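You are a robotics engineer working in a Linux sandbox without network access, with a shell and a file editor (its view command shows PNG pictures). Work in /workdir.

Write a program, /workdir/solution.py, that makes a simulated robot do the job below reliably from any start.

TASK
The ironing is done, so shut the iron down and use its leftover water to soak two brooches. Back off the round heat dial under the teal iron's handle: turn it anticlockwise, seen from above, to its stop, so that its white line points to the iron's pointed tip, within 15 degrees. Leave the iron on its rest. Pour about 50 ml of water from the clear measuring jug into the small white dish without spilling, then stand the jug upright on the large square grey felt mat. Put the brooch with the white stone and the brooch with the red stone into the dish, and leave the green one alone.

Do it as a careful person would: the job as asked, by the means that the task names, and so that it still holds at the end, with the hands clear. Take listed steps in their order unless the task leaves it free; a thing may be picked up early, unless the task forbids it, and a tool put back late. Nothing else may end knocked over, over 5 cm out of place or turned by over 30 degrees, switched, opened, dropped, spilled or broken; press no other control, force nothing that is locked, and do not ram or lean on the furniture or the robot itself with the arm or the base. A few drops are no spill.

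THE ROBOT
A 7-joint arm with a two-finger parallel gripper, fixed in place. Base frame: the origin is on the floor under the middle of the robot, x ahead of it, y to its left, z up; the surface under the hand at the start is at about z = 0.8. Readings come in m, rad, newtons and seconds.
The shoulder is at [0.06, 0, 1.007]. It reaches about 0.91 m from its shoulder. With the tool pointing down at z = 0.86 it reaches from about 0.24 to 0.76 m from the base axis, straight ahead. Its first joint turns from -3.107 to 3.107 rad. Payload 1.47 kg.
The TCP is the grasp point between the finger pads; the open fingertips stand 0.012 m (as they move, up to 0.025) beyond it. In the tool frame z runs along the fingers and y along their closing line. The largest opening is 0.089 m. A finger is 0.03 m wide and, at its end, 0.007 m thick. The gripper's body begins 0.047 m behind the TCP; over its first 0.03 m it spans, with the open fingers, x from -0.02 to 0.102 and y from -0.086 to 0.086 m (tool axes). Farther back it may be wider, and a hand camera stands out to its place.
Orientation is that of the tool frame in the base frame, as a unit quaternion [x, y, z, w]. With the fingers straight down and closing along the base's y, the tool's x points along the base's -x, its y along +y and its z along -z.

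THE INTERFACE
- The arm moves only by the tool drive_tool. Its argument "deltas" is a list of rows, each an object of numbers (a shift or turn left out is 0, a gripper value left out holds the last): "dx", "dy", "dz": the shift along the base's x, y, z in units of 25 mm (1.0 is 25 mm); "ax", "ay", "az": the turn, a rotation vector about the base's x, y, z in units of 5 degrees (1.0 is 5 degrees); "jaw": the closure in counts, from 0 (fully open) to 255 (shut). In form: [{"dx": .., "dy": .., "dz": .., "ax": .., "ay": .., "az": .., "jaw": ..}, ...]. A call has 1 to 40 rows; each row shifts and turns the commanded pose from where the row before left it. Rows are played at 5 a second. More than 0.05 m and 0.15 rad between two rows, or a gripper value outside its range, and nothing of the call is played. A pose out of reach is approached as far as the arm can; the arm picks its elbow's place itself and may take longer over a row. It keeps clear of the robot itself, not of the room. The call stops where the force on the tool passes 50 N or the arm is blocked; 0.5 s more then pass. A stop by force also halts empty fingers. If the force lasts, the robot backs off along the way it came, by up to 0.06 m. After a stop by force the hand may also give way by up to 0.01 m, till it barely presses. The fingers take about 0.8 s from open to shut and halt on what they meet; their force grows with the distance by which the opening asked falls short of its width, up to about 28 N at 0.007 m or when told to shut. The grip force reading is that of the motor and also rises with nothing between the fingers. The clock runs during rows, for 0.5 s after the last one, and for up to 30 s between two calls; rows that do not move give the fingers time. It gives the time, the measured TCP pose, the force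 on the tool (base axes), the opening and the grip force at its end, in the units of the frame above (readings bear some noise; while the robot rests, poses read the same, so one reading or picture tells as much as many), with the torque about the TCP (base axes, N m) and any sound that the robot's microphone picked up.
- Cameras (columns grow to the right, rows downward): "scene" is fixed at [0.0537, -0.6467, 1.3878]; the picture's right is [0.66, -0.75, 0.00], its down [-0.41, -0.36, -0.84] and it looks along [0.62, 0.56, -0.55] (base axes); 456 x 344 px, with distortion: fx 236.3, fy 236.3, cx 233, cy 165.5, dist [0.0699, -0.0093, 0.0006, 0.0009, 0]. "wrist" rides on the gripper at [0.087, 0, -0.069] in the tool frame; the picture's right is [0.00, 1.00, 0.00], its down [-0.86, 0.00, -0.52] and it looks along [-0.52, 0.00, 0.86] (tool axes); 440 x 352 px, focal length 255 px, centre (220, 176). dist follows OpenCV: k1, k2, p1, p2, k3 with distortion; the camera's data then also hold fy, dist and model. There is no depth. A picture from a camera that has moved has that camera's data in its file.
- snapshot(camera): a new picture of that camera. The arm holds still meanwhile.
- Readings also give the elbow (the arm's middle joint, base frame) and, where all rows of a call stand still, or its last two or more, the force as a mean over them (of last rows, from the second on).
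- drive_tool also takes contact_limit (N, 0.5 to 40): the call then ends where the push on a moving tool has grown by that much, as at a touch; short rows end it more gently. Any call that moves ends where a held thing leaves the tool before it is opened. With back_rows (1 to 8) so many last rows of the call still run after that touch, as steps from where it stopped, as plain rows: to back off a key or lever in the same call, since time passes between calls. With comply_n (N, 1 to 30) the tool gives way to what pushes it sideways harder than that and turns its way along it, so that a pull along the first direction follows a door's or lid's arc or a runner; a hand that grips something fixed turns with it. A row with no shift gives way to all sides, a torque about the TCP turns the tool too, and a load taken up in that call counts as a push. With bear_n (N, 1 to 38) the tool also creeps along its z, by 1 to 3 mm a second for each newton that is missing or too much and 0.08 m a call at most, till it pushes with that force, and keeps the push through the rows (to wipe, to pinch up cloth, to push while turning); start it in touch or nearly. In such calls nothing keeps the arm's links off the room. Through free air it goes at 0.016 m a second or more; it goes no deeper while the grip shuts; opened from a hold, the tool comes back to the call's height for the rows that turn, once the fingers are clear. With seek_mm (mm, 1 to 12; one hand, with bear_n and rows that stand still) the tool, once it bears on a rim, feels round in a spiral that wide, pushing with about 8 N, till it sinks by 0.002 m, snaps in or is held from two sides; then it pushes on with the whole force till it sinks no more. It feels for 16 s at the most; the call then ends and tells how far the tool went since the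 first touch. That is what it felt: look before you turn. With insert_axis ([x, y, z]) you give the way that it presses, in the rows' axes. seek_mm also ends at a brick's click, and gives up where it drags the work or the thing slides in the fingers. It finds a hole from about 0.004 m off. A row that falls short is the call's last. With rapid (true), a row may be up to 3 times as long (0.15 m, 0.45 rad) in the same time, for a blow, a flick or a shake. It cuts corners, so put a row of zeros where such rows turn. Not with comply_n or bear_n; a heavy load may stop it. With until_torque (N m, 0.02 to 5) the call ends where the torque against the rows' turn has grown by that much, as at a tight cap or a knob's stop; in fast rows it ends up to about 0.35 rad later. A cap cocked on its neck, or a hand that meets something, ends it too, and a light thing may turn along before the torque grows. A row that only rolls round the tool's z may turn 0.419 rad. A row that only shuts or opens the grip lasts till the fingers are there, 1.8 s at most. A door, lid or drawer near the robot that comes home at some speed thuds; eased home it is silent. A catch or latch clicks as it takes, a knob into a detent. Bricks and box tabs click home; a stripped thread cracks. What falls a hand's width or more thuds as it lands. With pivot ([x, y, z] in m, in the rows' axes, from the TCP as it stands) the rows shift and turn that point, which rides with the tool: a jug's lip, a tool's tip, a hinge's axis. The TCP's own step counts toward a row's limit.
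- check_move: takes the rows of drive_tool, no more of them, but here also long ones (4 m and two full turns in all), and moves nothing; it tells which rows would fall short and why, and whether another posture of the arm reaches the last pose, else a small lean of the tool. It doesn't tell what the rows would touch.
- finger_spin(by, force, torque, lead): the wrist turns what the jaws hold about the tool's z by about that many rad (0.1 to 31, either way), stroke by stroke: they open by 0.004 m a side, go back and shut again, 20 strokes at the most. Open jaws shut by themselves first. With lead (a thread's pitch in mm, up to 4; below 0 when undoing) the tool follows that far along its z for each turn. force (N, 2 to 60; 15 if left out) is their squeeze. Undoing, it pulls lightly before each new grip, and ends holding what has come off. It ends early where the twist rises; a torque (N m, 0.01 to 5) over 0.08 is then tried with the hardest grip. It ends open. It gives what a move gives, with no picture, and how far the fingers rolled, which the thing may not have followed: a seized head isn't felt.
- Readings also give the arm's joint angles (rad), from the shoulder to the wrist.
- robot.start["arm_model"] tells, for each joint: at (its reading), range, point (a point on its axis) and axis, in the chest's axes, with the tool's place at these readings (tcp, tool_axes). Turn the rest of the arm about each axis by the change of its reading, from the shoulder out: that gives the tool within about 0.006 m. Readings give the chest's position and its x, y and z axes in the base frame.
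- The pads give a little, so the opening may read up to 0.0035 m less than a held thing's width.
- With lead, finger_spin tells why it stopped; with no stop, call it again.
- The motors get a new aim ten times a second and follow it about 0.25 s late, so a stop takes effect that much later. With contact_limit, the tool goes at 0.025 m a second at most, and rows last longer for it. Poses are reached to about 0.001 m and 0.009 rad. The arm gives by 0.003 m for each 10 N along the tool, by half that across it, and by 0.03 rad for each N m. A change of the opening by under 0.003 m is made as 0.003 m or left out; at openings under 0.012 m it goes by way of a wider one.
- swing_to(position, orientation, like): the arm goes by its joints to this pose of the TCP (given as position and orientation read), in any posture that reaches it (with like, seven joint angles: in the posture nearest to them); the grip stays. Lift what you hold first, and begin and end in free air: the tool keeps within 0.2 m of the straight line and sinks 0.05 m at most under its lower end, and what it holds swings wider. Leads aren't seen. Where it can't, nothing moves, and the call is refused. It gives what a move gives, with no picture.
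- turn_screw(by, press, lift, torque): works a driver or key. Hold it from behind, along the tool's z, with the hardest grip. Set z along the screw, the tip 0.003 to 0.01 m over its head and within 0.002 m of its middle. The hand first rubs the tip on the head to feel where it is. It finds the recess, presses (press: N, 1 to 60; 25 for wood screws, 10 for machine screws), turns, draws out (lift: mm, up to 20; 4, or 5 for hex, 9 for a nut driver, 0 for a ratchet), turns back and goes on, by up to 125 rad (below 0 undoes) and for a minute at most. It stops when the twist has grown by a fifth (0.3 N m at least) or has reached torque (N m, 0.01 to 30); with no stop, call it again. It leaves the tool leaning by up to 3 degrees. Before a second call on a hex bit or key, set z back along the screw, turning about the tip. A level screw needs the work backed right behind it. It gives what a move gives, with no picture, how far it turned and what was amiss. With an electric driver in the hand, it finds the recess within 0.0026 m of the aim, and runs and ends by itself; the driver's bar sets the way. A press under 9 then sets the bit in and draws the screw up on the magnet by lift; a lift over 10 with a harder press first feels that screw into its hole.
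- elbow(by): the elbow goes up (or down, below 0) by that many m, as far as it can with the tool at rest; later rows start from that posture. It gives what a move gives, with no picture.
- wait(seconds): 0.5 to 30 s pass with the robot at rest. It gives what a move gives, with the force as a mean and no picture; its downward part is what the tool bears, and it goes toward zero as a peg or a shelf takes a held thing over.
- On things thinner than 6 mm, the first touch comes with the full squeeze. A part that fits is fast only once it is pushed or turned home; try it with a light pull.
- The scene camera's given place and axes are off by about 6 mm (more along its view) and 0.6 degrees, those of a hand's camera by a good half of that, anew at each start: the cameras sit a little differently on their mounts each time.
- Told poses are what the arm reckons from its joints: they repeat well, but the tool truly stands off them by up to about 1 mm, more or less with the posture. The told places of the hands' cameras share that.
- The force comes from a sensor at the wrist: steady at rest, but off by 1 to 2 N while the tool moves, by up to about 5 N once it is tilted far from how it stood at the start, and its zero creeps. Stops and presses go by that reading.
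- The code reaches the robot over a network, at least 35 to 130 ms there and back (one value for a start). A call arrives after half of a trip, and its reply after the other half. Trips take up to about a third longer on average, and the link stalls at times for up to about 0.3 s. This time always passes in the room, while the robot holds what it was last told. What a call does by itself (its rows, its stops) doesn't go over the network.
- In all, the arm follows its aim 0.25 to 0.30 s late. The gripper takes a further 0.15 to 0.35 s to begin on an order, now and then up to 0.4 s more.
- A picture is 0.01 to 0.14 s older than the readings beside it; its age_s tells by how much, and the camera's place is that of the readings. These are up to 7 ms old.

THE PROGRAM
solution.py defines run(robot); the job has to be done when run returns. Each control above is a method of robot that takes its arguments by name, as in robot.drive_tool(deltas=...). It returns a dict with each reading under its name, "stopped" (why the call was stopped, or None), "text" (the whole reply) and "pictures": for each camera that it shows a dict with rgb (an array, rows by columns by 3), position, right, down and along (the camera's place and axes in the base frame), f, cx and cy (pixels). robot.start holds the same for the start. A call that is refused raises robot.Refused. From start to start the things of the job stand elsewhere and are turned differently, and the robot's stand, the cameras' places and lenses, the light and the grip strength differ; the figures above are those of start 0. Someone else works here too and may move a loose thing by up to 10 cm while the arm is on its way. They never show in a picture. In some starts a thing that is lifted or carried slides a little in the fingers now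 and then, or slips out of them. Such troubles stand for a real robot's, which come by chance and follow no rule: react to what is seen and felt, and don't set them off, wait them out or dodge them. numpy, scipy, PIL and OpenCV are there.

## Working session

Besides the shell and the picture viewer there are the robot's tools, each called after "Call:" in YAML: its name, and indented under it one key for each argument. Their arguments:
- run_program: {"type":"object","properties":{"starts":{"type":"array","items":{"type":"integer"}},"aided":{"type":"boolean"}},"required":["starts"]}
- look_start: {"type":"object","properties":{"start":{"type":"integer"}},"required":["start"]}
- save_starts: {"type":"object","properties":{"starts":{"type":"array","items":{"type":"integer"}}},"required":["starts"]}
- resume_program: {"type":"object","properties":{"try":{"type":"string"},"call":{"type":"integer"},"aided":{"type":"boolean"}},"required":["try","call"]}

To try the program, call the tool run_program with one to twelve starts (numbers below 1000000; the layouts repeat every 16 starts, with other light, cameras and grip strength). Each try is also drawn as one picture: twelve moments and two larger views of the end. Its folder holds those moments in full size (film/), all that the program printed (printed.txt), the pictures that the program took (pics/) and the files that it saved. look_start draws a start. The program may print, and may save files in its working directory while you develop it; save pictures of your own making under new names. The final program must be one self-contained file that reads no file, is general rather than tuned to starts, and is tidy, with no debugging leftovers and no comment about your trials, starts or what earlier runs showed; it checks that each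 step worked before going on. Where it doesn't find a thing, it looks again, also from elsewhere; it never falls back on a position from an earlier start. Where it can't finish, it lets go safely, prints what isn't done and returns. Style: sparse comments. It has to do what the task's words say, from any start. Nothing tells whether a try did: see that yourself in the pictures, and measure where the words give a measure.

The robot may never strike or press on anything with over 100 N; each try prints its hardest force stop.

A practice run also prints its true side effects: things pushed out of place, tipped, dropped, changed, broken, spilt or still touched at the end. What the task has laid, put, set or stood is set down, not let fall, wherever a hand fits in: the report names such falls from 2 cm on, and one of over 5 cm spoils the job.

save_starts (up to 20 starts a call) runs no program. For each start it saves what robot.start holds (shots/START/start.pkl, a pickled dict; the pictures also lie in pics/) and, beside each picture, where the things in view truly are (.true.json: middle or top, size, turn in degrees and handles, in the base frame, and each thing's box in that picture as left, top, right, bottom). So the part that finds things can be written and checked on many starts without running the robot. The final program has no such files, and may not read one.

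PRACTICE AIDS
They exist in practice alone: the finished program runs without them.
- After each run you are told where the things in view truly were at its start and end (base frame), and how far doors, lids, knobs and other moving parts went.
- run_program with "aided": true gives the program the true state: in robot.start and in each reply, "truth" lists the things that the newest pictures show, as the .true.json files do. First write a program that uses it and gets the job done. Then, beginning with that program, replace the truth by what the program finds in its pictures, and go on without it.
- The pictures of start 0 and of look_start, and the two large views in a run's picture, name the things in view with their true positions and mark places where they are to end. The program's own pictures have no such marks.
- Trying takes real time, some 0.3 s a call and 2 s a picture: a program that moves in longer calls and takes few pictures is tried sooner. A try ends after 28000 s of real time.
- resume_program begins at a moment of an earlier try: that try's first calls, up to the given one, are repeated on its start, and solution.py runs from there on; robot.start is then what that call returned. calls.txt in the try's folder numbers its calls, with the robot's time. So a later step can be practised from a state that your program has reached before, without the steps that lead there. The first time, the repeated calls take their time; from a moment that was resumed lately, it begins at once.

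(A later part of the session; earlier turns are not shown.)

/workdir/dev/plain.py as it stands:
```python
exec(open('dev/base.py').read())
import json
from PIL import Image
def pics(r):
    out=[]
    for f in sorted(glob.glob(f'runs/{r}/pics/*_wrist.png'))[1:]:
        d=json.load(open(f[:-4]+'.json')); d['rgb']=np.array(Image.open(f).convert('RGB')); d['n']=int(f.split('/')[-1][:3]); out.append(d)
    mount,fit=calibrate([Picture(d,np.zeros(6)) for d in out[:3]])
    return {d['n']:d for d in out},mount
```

View /workdir/out/b.png

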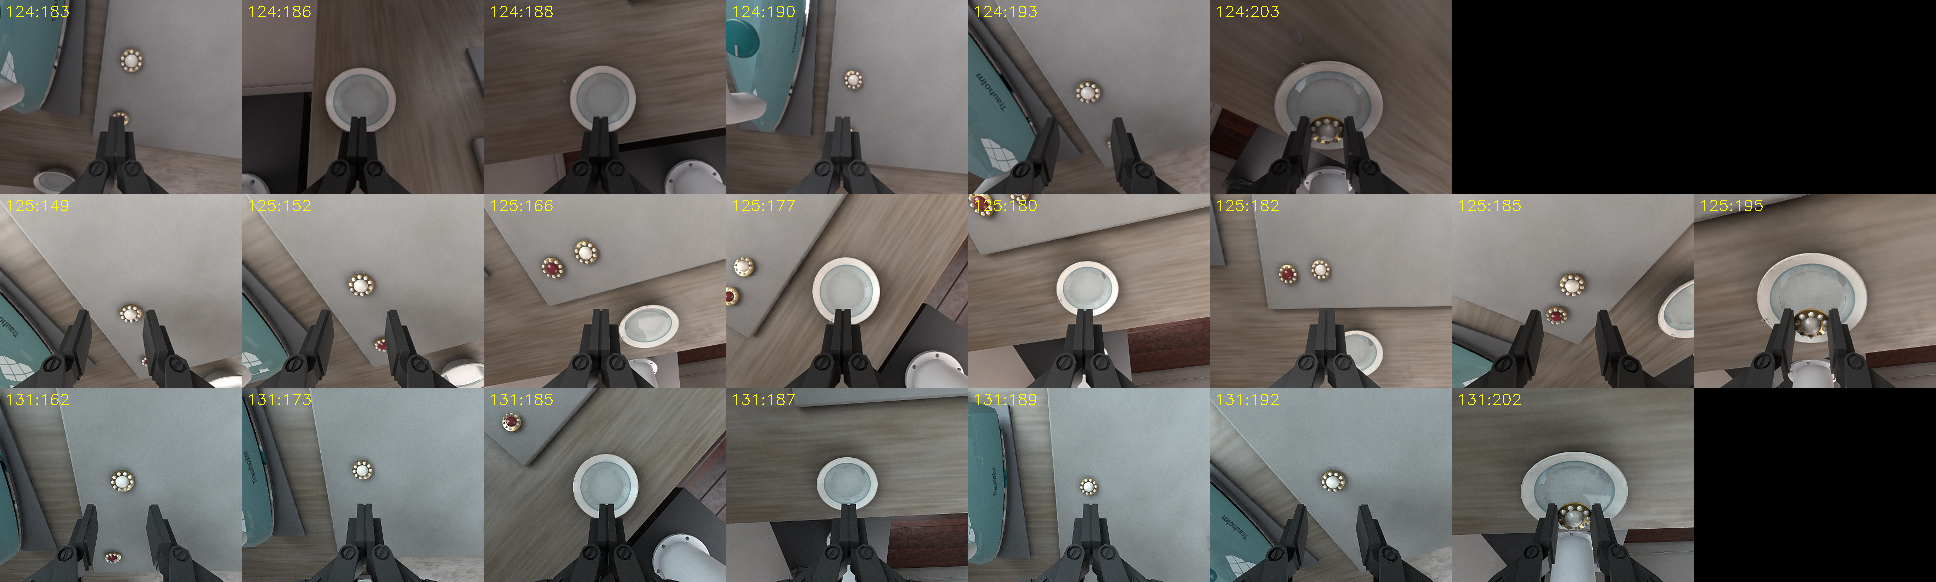

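View /workdir/out/a.png

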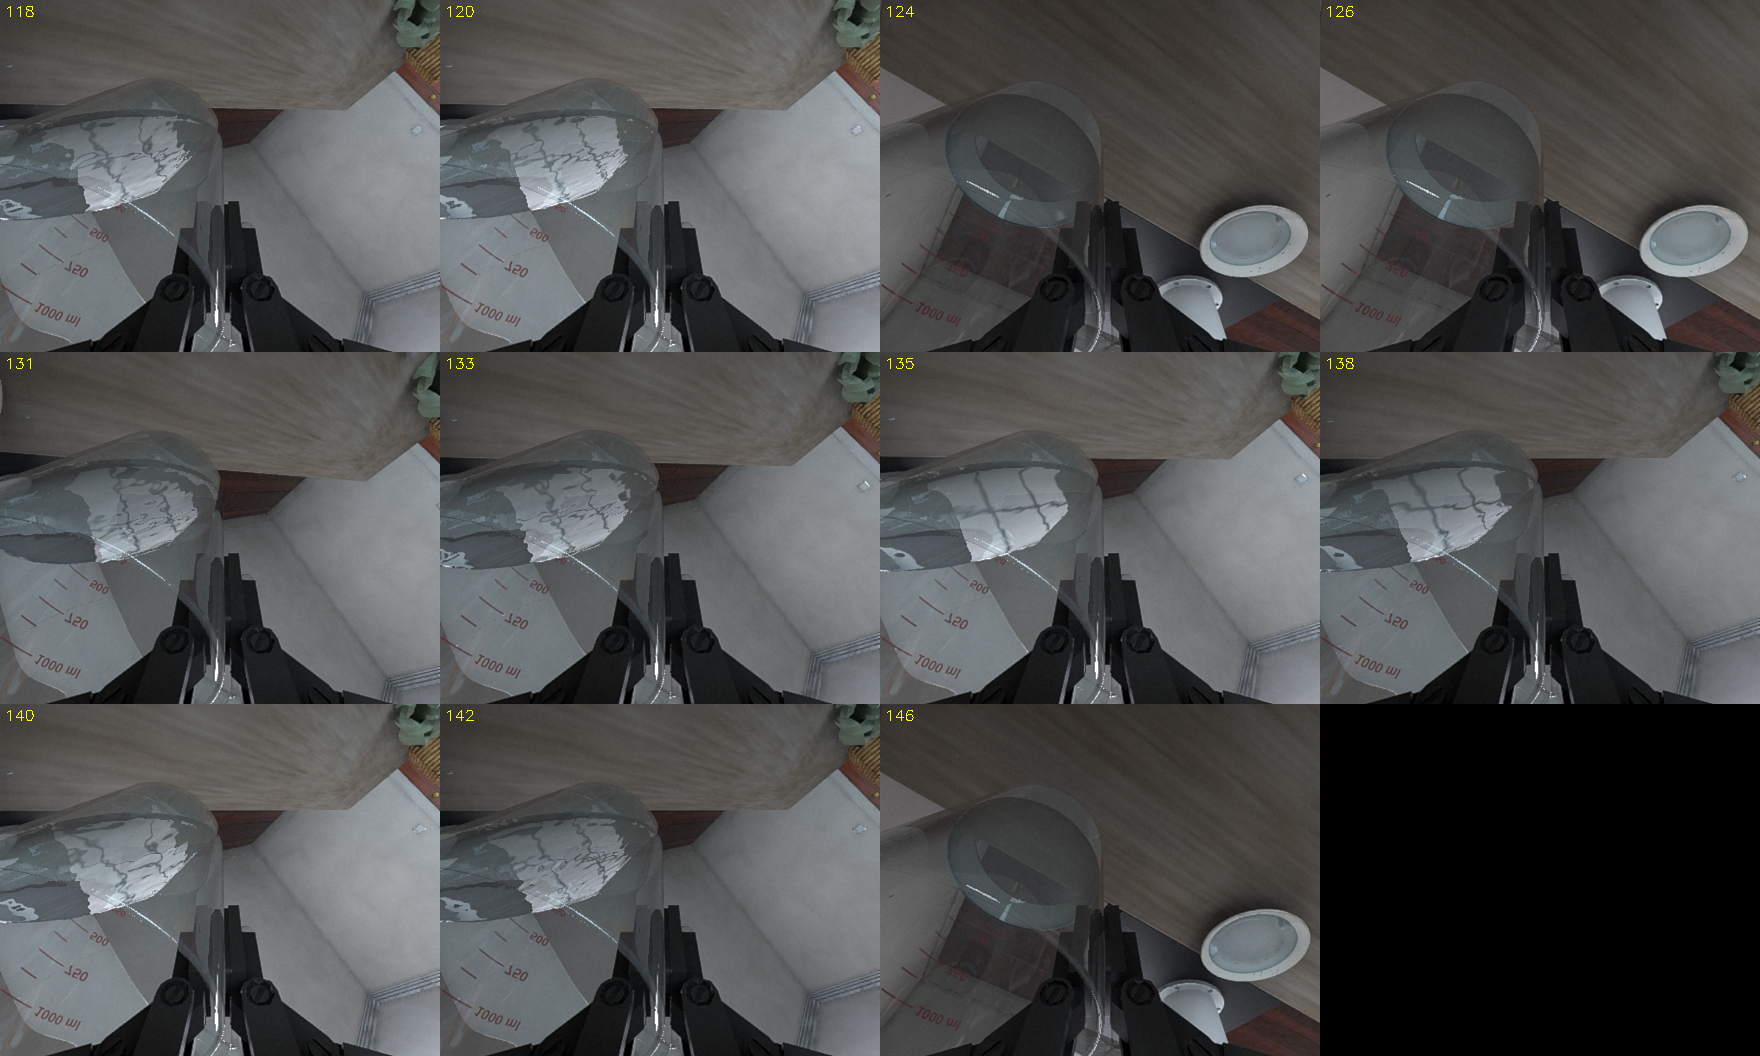

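Call:
run_program:
  starts: [136,137,138,139,140,141,142,143,144,145,146,147]

```text
start 136: the program ran to its end; ended at 317 s after 158 calls; force stops 0; side effects: none; picture: runs/034_start136/film.png
truly, at the start (base frame, m): iron heat dial middle [0.665, 0.24, 0.885], turned to 170.0 degrees (shut 0.0, open 270.0); measuring jug middle [0.48, 0.451, 0.872], turned 1.0 degrees; trinket dish middle [0.318, -0.079, 0.812], turned -115.0 degrees; pressing mat top [0.717, -0.127, 0.811], turned -90.0 degrees; hijab brooch middle [0.687, 0.073, 0.817], turned -90.0 degrees; hijab brooch middle [0.517, 0.093, 0.817], turned -90.0 degrees; iron middle [0.65, 0.24, 0.882], turned 0.0 degrees; iron rest middle [0.65, 0.24, 0.803], turned -90.0 degrees
truly, at the end (base frame, m): iron heat dial middle [0.663, 0.24, 0.885], turned to 0.4 degrees (shut 0.0, open 270.0); measuring jug middle [0.572, -0.237, 0.884], turned 89.0 degrees; trinket dish middle [0.318, -0.079, 0.812], turned -115.0 degrees; pressing mat top [0.717, -0.127, 0.811], turned -90.0 degrees; iron middle [0.648, 0.239, 0.882], turned 0.0 degrees
truly, parts that move: iron heat dial turns from 0 (shut) to 270 (open) degrees: 170 at the start, 0 to 170.3 on the way, 0.4 at the end; water spray trigger turns from 0 (shut) to 20 (open) degrees: -0 at the start, -0 to -0 on the way, -0 at the end; middle table drawer slides from 0 (shut) to 300 (open) mm: 0 at the start, 0 to 0 on the way, 0 at the end

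start 137: the program ran to its end; ended at 329 s after 164 calls; force stops 0; side effects: none; picture: runs/034_start137/film.png
truly, at the start (base frame, m): iron heat dial middle [0.665, 0.29, 0.885], turned to 170.0 degrees (shut 0.0, open 270.0); measuring jug middle [0.656, 0.488, 0.872], turned 163.0 degrees; trinket dish middle [0.276, 0.296, 0.812], turned -132.0 degrees; pressing mat top [0.696, -0.11, 0.811], turned -90.0 degrees; hijab brooch middle [0.666, 0.09, 0.817], turned -90.0 degrees; hijab brooch middle [0.496, 0.11, 0.817], turned -90.0 degrees; iron middle [0.65, 0.29, 0.882], turned 0.0 degrees; iron rest middle [0.65, 0.29, 0.803], turned -90.0 degrees
truly, at the end (base frame, m): iron heat dial middle [0.661, 0.29, 0.885], turned to 0.2 degrees (shut 0.0, open 270.0); measuring jug middle [0.549, -0.214, 0.884], turned -94.0 degrees; trinket dish middle [0.276, 0.296, 0.812], turned -132.0 degrees; pressing mat top [0.696, -0.11, 0.811], turned -90.0 degrees
truly, parts that move: iron heat dial turns from 0 (shut) to 270 (open) degrees: 170 at the start, 0 to 171.9 on the way, 0.2 at the end; water spray trigger turns from 0 (shut) to 20 (open) degrees: -0 at the start, -0 to -0 on the way, -0 at the end

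start 138: the program ran to its end; ended at 329 s after 175 calls; force stops 0; side effects: none; picture: runs/034_start138/film.png
truly, at the start (base frame, m): iron heat dial middle [0.665, 0.24, 0.885], turned to 170.0 degrees (shut 0.0, open 270.0); measuring jug middle [0.558, 0.443, 0.872], turned -136.0 degrees; trinket dish middle [0.259, 0.211, 0.812], turned -103.0 degrees; pressing mat top [0.682, -0.16, 0.811], turned -90.0 degrees; hijab brooch middle [0.652, 0.04, 0.817], turned -90.0 degrees; hijab brooch middle [0.482, 0.06, 0.817], turned -90.0 degrees; pressing mat middle [0.682, -0.16, 0.806], turned -90.0 degrees; hijab brooch middle [0.712, -0.22, 0.817], turned -90.0 degrees
truly, at the end (base frame, m): iron heat dial middle [0.664, 0.239, 0.885], turned to 0.5 degrees (shut 0.0, open 270.0); measuring jug middle [0.532, -0.265, 0.884], turned -107.0 degrees; trinket dish middle [0.259, 0.211, 0.812], turned -103.0 degrees; pressing mat top [0.682, -0.16, 0.811], turned -90.0 degrees; iron middle [0.649, 0.239, 0.882], turned 0.0 degrees
truly, parts that move: iron heat dial turns from 0 (shut) to 270 (open) degrees: 170 at the start, 0.5 to 170.3 on the way, 0.5 at the end; water spray trigger turns from 0 (shut) to 20 (open) degrees: -0 at the start, -0 to -0 on the way, -0 at the end

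start 139: the program ran to its end; ended at 321 s after 160 calls; force stops 0; side effects: none; picture: runs/034_start139/film.png
truly, at the start (base frame, m): iron heat dial middle [0.665, 0.24, 0.885], turned to 170.0 degrees (shut 0.0, open 270.0); measuring jug middle [0.55, 0.431, 0.872], turned 74.0 degrees; trinket dish middle [0.348, 0.158, 0.812], turned 23.0 degrees; pressing mat top [0.717, -0.13, 0.811], turned -90.0 degrees; hijab brooch middle [0.687, 0.07, 0.817], turned -90.0 degrees; hijab brooch middle [0.517, 0.09, 0.817], turned -90.0 degrees; iron middle [0.65, 0.24, 0.882], turned 0.0 degrees
truly, at the end (base frame, m): iron heat dial middle [0.663, 0.239, 0.885], turned to 0.7 degrees (shut 0.0, open 270.0); measuring jug middle [0.555, -0.228, 0.884], turned -145.0 degrees; trinket dish middle [0.348, 0.158, 0.812], turned 24.0 degrees; pressing mat top [0.717, -0.13, 0.811], turned -90.0 degrees; iron middle [0.649, 0.239, 0.882], turned 0.0 degrees
truly, parts that move: iron heat dial turns from 0 (shut) to 270 (open) degrees: 170 at the start, -0 to 170.1 on the way, 0.7 at the end; water spray trigger turns from 0 (shut) to 20 (open) degrees: -0 at the start, -0 to -0 on the way, -0 at the end

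start 140: the program ran to its end; ended at 304 s after 156 calls; force stops 0; side effects: none; picture: runs/034_start140/film.png
truly, at the start (base frame, m): iron heat dial middle [0.665, 0.19, 0.885], turned to 170.0 degrees (shut 0.0, open 270.0); measuring jug middle [0.596, 0.406, 0.872], turned -158.0 degrees; trinket dish middle [0.286, 0.164, 0.812], turned 52.0 degrees; pressing mat top [0.717, -0.173, 0.811], turned -90.0 degrees; hijab brooch middle [0.687, 0.027, 0.817], turned -90.0 degrees; hijab brooch middle [0.517, 0.047, 0.817], turned -90.0 degrees; iron middle [0.65, 0.19, 0.882], turned 0.0 degrees; water spray trigger middle [0.789, 0.41, 0.98], turned to -0.0 degrees (shut 0.0, open 20.0); iron rest middle [0.65, 0.19, 0.803], turned -90.0 degrees
truly, at the end (base frame, m): iron heat dial middle [0.663, 0.189, 0.885], turned to 0.5 degrees (shut 0.0, open 270.0); measuring jug middle [0.566, -0.279, 0.884], turned -100.0 degrees; trinket dish middle [0.286, 0.164, 0.812], turned 52.0 degrees; iron middle [0.648, 0.189, 0.882], turned 0.0 degrees; iron rest middle [0.649, 0.19, 0.803], turned -90.0 degrees
truly, parts that move: iron heat dial turns from 0 (shut) to 270 (open) degrees: 170 at the start, 0 to 170.1 on the way, 0.5 at the end; water spray trigger turns from 0 (shut) to 20 (open) degrees: -0 at the start, -0 to -0 on the way, -0 at the end; left table drawer slides from 0 (shut) to 300 (open) mm: 0 at the start, 0 to 0 on the way, 0 at the end; middle table drawer slides from 0 (shut) to 300 (open) mm: 0 at the start, 0 to 0 on the way, 0 at the end

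start 141: the program ran to its end; ended at 284 s after 145 calls; force stops 0; side effects: none; picture: runs/034_start141/film.png
truly, at the start (base frame, m): iron heat dial middle [0.665, 0.24, 0.885], turned to 170.0 degrees (shut 0.0, open 270.0); measuring jug middle [0.637, 0.438, 0.872], turned 155.0 degrees; trinket dish middle [0.326, -0.055, 0.812], turned -171.0 degrees; pressing mat top [0.684, -0.16, 0.811], turned -90.0 degrees; hijab brooch middle [0.654, 0.04, 0.817], turned -90.0 degrees; hijab brooch middle [0.484, 0.06, 0.817], turned -90.0 degrees; pressing mat middle [0.684, -0.16, 0.806], turned -90.0 degrees
truly, at the end (base frame, m): iron heat dial middle [0.665, 0.24, 0.885], turned to 0.6 degrees (shut 0.0, open 270.0); measuring jug middle [0.535, -0.298, 0.884], turned -102.0 degrees; trinket dish middle [0.326, -0.055, 0.812], turned -171.0 degrees; pressing mat top [0.684, -0.16, 0.811], turned -90.0 degrees; iron middle [0.65, 0.24, 0.882], turned 0.0 degrees
truly, parts that move: iron heat dial turns from 0 (shut) to 270 (open) degrees: 170 at the start, 0 to 170.4 on the way, 0.6 at the end; water spray trigger turns from 0 (shut) to 20 (open) degrees: -0 at the start, -0 to -0 on the way, -0 at the end

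start 142: the program ran to its end; ended at 297 s after 145 calls; force stops 0; side effects: none; picture: runs/034_start142/film.png
truly, at the start (base frame, m): iron heat dial middle [0.665, 0.24, 0.885], turned to 170.0 degrees (shut 0.0, open 270.0); measuring jug middle [0.598, 0.45, 0.872], turned -100.0 degrees; trinket dish middle [0.356, 0.287, 0.812], turned -2.0 degrees; pressing mat top [0.743, -0.16, 0.811], turned -90.0 degrees; hijab brooch middle [0.713, 0.04, 0.817], turned -90.0 degrees; hijab brooch middle [0.543, 0.06, 0.817], turned -90.0 degrees; iron middle [0.65, 0.24, 0.882], turned 0.0 degrees; iron rest middle [0.65, 0.24, 0.803], turned -90.0 degrees; left table drawer middle [0.388, 0.162, 0.676], slid to 0.0 (shut 0.0, open 0.3)
truly, at the end (base frame, m): iron heat dial middle [0.663, 0.24, 0.885], turned to 0.5 degrees (shut 0.0, open 270.0); measuring jug middle [0.578, -0.246, 0.884], turned 174.0 degrees; trinket dish middle [0.356, 0.288, 0.812], turned -1.0 degrees; pressing mat top [0.743, -0.16, 0.811], turned -90.0 degrees; iron middle [0.648, 0.24, 0.882], turned 0.0 degrees
truly, parts that move: iron heat dial turns from 0 (shut) to 270 (open) degrees: 170 at the start, 0 to 170.3 on the way, 0.5 at the end; left table drawer slides from 0 (shut) to 300 (open) mm: 0 at the start, 0 to 0 on the way, 0 at the end; water spray trigger turns from 0 (shut) to 20 (open) degrees: -0 at the start, -0 to -0 on the way, -0 at the end; middle table drawer slides from 0 (shut) to 300 (open) mm: 0 at the start, 0 to 0 on the way, 0 at the end

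start 143: the program ran to its end; ended at 365 s after 188 calls; force stops 0; side effects: none; picture: runs/034_start143/film.png
truly, at the start (base frame, m): iron heat dial middle [0.665, 0.19, 0.885], turned to 170.0 degrees (shut 0.0, open 270.0); measuring jug middle [0.499, 0.371, 0.872], turned 175.0 degrees; trinket dish middle [0.393, 0.188, 0.812], turned 163.0 degrees; pressing mat top [0.75, -0.21, 0.811], turned -90.0 degrees; hijab brooch middle [0.72, -0.01, 0.817], turned -90.0 degrees; hijab brooch middle [0.55, 0.01, 0.817], turned -90.0 degrees; iron middle [0.65, 0.19, 0.882], turned 0.0 degrees; iron rest middle [0.65, 0.19, 0.803], turned -90.0 degrees; left table drawer middle [0.388, 0.112, 0.676], slid to 0.0 (shut 0.0, open 0.3)
truly, at the end (base frame, m): iron heat dial middle [0.663, 0.19, 0.885], turned to 0.3 degrees (shut 0.0, open 270.0); measuring jug middle [0.591, -0.307, 0.884], turned -150.0 degrees; trinket dish middle [0.393, 0.189, 0.812], turned 163.0 degrees; pressing mat top [0.75, -0.21, 0.811], turned -90.0 degrees; iron middle [0.648, 0.19, 0.882], turned 0.0 degrees; iron rest middle [0.649, 0.19, 0.803], turned -90.0 degrees
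truly, parts that move: iron heat dial turns from 0 (shut) to 270 (open) degrees: 170 at the start, 0 to 170.6 on the way, 0.3 at the end; left table drawer slides from 0 (shut) to 300 (open) mm: 0 at the start, 0 to 0 on the way, 0 at the end; water spray trigger turns from 0 (shut) to 20 (open) degrees: -0 at the start, -0 to -0 on the way, -0 at the end; middle table drawer slides from 0 (shut) to 300 (open) mm: 0 at the start, 0 to 0 on the way, 0 at the end

start 144: the program ran to its end; ended at 290 s after 144 calls; force stops 0; side effects: none; picture: runs/034_start144/film.png
truly, at the start (base frame, m): iron heat dial middle [0.665, 0.24, 0.885], turned to 170.0 degrees (shut 0.0, open 270.0); measuring jug middle [0.613, 0.455, 0.872], turned -93.0 degrees; trinket dish middle [0.268, -0.125, 0.812], turned 97.0 degrees; pressing mat top [0.743, -0.16, 0.811], turned -90.0 degrees; hijab brooch middle [0.713, 0.04, 0.817], turned -90.0 degrees; hijab brooch middle [0.543, 0.06, 0.817], turned -90.0 degrees
truly, at the end (base frame, m): iron heat dial middle [0.663, 0.24, 0.885], turned to 0.4 degrees (shut 0.0, open 270.0); measuring jug middle [0.594, -0.233, 0.884], turned 100.0 degrees; trinket dish middle [0.268, -0.125, 0.812], turned 97.0 degrees; pressing mat top [0.743, -0.16, 0.811], turned -90.0 degrees; iron middle [0.649, 0.24, 0.882], turned 0.0 degrees
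truly, parts that move: iron heat dial turns from 0 (shut) to 270 (open) degrees: 170 at the start, 0 to 170.1 on the way, 0.4 at the end; water spray trigger turns from 0 (shut) to 20 (open) degrees: -0 at the start, -0 to -0 on the way, -0 at the end

start 145: the program ran to its end; ended at 285 s after 145 calls; force stops 0; side effects: none; picture: runs/034_start145/film.png
truly, at the start (base frame, m): iron heat dial middle [0.665, 0.29, 0.885], turned to 170.0 degrees (shut 0.0, open 270.0); measuring jug middle [0.589, 0.497, 0.872], turned -30.0 degrees; trinket dish middle [0.262, 0.321, 0.812], turned 173.0 degrees; pressing mat top [0.717, -0.097, 0.811], turned -90.0 degrees; hijab brooch middle [0.687, 0.103, 0.817], turned -90.0 degrees; hijab brooch middle [0.517, 0.123, 0.817], turned -90.0 degrees; iron middle [0.65, 0.29, 0.882], turned 0.0 degrees; left table drawer middle [0.388, 0.212, 0.676], slid to 0.0 (shut 0.0, open 0.3)
truly, at the end (base frame, m): iron heat dial middle [0.663, 0.29, 0.885], turned to 0.5 degrees (shut 0.0, open 270.0); measuring jug middle [0.563, -0.203, 0.884], turned -111.0 degrees; trinket dish middle [0.262, 0.321, 0.812], turned 174.0 degrees; pressing mat top [0.717, -0.097, 0.811], turned -90.0 degrees
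truly, parts that move: iron heat dial turns from 0 (shut) to 270 (open) degrees: 170 at the start, 0 to 170.3 on the way, 0.5 at the end; left table drawer slides from 0 (shut) to 300 (open) mm: 0 at the start, 0 to 0 on the way, 0 at the end; water spray trigger turns from 0 (shut) to 20 (open) degrees: -0 at the start, -0 to -0 on the way, -0 at the end; middle table drawer slides from 0 (shut) to 300 (open) mm: 0 at the start, 0 to 0 on the way, 0 at the end

start 146: the program ran to its end; ended at 283 s after 144 calls; force stops 0; side effects: none; picture: runs/034_start146/film.png
truly, at the start (base frame, m): iron heat dial middle [0.665, 0.29, 0.885], turned to 170.0 degrees (shut 0.0, open 270.0); measuring jug middle [0.557, 0.487, 0.872], turned -48.0 degrees; trinket dish middle [0.347, 0.315, 0.812], turned -156.0 degrees; pressing mat top [0.681, -0.11, 0.811], turned -90.0 degrees; hijab brooch middle [0.651, 0.09, 0.817], turned -90.0 degrees; hijab brooch middle [0.481, 0.11, 0.817], turned -90.0 degrees; iron middle [0.65, 0.29, 0.882], turned 0.0 degrees; left table drawer middle [0.388, 0.212, 0.676], slid to 0.0 (shut 0.0, open 0.3); iron rest middle [0.65, 0.29, 0.803], turned -90.0 degrees
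truly, at the end (base frame, m): iron heat dial middle [0.664, 0.29, 0.885], turned to 0.5 degrees (shut 0.0, open 270.0); measuring jug middle [0.517, -0.199, 0.884], turned -180.0 degrees; trinket dish middle [0.347, 0.315, 0.812], turned -156.0 degrees; pressing mat top [0.681, -0.11, 0.811], turned -90.0 degrees
truly, parts that move: iron heat dial turns from 0 (shut) to 270 (open) degrees: 170 at the start, 0 to 170.1 on the way, 0.5 at the end; left table drawer slides from 0 (shut) to 300 (open) mm: 0 at the start, 0 to 0 on the way, 0 at the end; water spray trigger turns from 0 (shut) to 20 (open) degrees: -0 at the start, -0 to -0 on the way, -0 at the end; middle table drawer slides from 0 (shut) to 300 (open) mm: 0 at the start, 0 to 0 on the way, 0 at the end

start 147: the program ran to its end; ended at 304 s after 158 calls; force stops 0; side effects: none; picture: runs/034_start147/film.png
truly, at the start (base frame, m): iron heat dial middle [0.665, 0.19, 0.885], turned to 170.0 degrees (shut 0.0, open 270.0); measuring jug middle [0.562, 0.376, 0.872], turned -167.0 degrees; trinket dish middle [0.297, -0.014, 0.812], turned 147.0 degrees; pressing mat top [0.692, -0.21, 0.811], turned -90.0 degrees; hijab brooch middle [0.662, -0.01, 0.817], turned -90.0 degrees; hijab brooch middle [0.492, 0.01, 0.817], turned -90.0 degrees; iron middle [0.65, 0.19, 0.882], turned 0.0 degrees; iron rest middle [0.65, 0.19, 0.803], turned -90.0 degrees; pressing mat middle [0.692, -0.21, 0.806], turned -90.0 degrees; hijab brooch middle [0.722, -0.27, 0.817], turned -90.0 degrees
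truly, at the end (base frame, m): iron heat dial middle [0.664, 0.189, 0.885], turned to 0.1 degrees (shut 0.0, open 270.0); measuring jug middle [0.548, -0.316, 0.884], turned -91.0 degrees; trinket dish middle [0.298, -0.014, 0.812], turned 149.0 degrees; pressing mat top [0.692, -0.21, 0.811], turned -90.0 degrees; iron middle [0.649, 0.189, 0.882], turned 0.0 degrees; iron rest middle [0.65, 0.19, 0.803], turned -90.0 degrees
truly, parts that move: iron heat dial turns from 0 (shut) to 270 (open) degrees: 170 at the start, -0 to 170.2 on the way, 0.1 at the end; water spray trigger turns from 0 (shut) to 20 (open) degrees: -0 at the start, -0 to -0 on the way, -0 at the end
```

```bash
cd /workdir && OMP_NUM_THREADS=1 python3 dev/verify.py 034 | cut -c1-260
```

```text
136 [158 calls 316.6 s] 89:0/0.0 104:22/0.0 107:22/0.0 122:44/0.0 124:44/0.0 139:46/0.0 166:46/0.4 171:62/1.1 185:62/1.0 190:67/2.2 
137 [164 calls 329.2 s] 89:0/0.0 107:40/0.0 109:40/0.0 128:47/0.0 173:45/1.5 178:63/1.2 192:63/1.4 197:69/2.4 
138 [175 calls 328.6 s] 85:0/0.0 103:29/0.0 105:29/0.0 122:45/0.0 125:44/0.0 140:48/0.0 185:48/1.1 190:64/1.1 203:65/1.1 209:70/2.3 
139 [160 calls 321.1 s] 88:0/0.0 106:22/0.0 108:22/0.0 123:43/0.0 125:43/0.0 140:51/0.0 168:50/0.3 174:67/1.1 187:67/0.9 192:74/2.2 
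140 [156 calls 304.4 s] 85:0/0.0 101:29/0.0 103:29/0.0 118:43/0.0 120:43/0.0 135:48/0.0 164:46/1.4 169:63/1.1 182:63/1.2 188:69/2.3 
141 [145 calls 283.9 s] 89:0/0.0 104:36/0.0 107:36/0.0 124:46/0.0 150:46/1.5 156:63/1.2 169:63/1.3 176:68/2.4 
142 [145 calls 296.8 s] 88:0/0.0 103:30/0.0 106:31/0.0 121:45/0.0 151:43/0.9 156:60/1.1 171:60/1.1 176:67/2.3 
143 [188 calls 365.2 s] 85:0/0.0 103:24/0.0 105:24/0.0 120:37/0.0 122:37/0.0 137:44/0.0 139:43/0.0 154:44/0.0 156:44/0.0 171:48/0.0 199:48/1.5 204:64/1.2 217:64/1.3 223:70/2.4 
144 [144 calls 289.7 s] 89:0/0.0 109:53/0.0 151:52/0.8 157:69/1.1 170:70/1.2 176:74/2.1 
145 [145 calls 284.7 s] 86:0/0.0 104:23/0.0 106:23/0.0 121:47/0.0 152:46/1.2 158:63/1.2 171:63/1.3 177:69/2.3 
146 [144 calls 283.1 s] 90:0/0.0 105:31/0.0 108:31/0.0 123:48/0.0 150:47/1.6 156:64/1.2 169:66/1.1 176:70/2.4 
147 [158 calls 303.7 s] 85:0/0.0 101:20/0.0 103:21/0.0 120:44/0.0 123:44/0.0 138:53/0.0 166:53/0.7 172:69/1.2 185:71/1.0 191:75/2.3 
```

View /workdir/out/a.png

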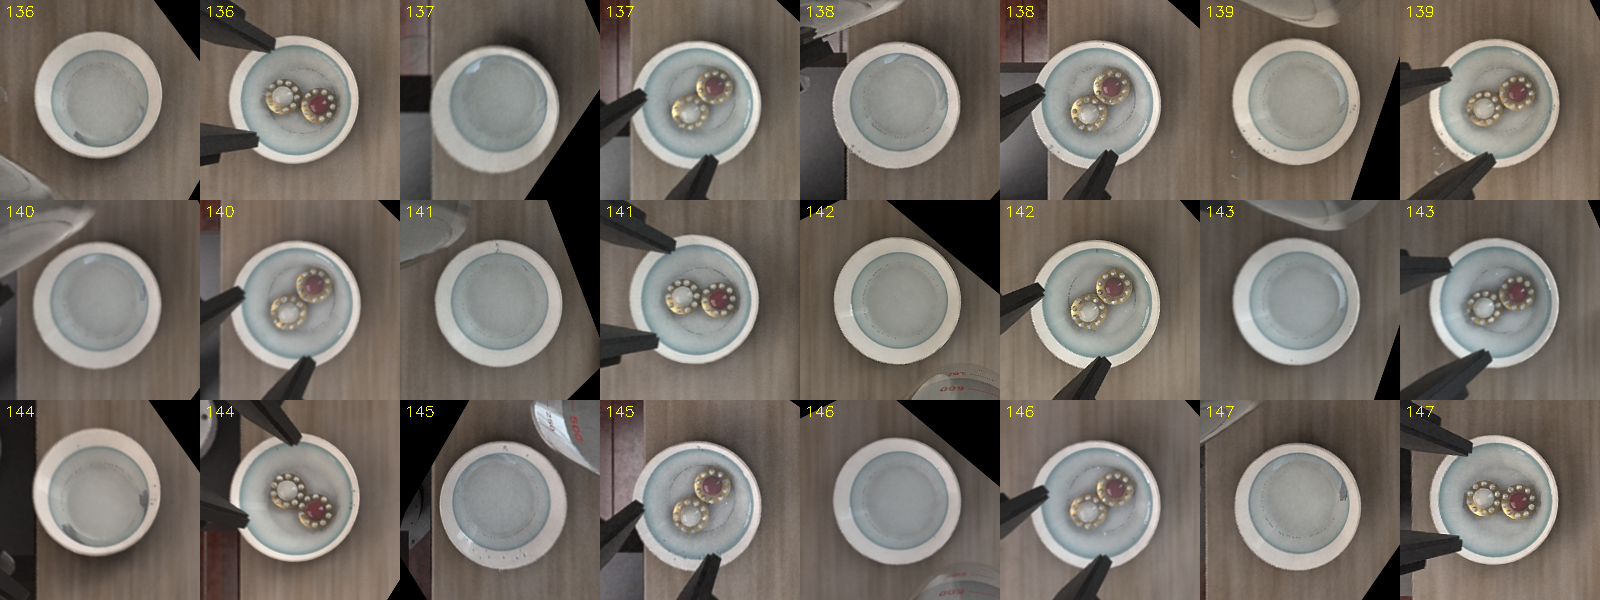

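```bash
cd /workdir && cmp solution.py dev/solution_033.py && echo identical && python3 -m py_compile solution.py && echo compiles && wc -l solution.py && grep -nE "open\(|imwrite|imread|pickle|truth|\.save\(|np\.load" solution.py; grep -nE "#" solution.py | head -60
```

```text
identical
compiles
1653 solution.py
32:# ---------------------------------------------------------------- geometry
186:# ---------------------------------------------------------------- the room and the arm
353:# ---------------------------------------------------------------- pictures
518:# ---------------------------------------------------------------- finding the things
734:        # Against the grey mat the rim is faint, so clearly seen water counts as well.
787:# How far the jug may be off its expected pose: roll, sag and twist at the pinch and spin about
788:# its axis in degrees; shift outwards and upwards in millimetres.
823:        x = x / 2  # a change of under a pixel is partly grain
880:# ---------------------------------------------------------------- poses for the work
883:TOP_UP_MARGIN = 0.27  # degrees of tilt held back, since too much water cannot be undone
941:# ---------------------------------------------------------------- the job
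951:        self.water, self.tipped = None, False  # millilitres in the jug before the first pour
952:        self.trim = -1.3  # degrees added to the reckoned tilt; the first pour falls short on purpose
953:        self.hold = self.load = None  # the tool's pose in the held thing's frame, and that thing's shape
955:    # ------------------------------------------------------------ looking
1047:    # ------------------------------------------------------------ the dial
1102:        # The gap under the handle is narrow, so its floor is found by touch.
1110:        # The torque reading drifts as the hand turns; only a short stroke can feel for the stop finely.
1127:    # ------------------------------------------------------------ carrying
1213:    # ------------------------------------------------------------ taking and standing the jug
1417:    # ------------------------------------------------------------ pouring
1453:            seen = max(seen, dish_water(picture, self.dish))  # a pale edge reads short
1500:    # ------------------------------------------------------------ the brooches
1554:            # The fingertips sink as they close, and only the brooch's thin edge gives a firm hold.
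1620:    # ------------------------------------------------------------ ending
```

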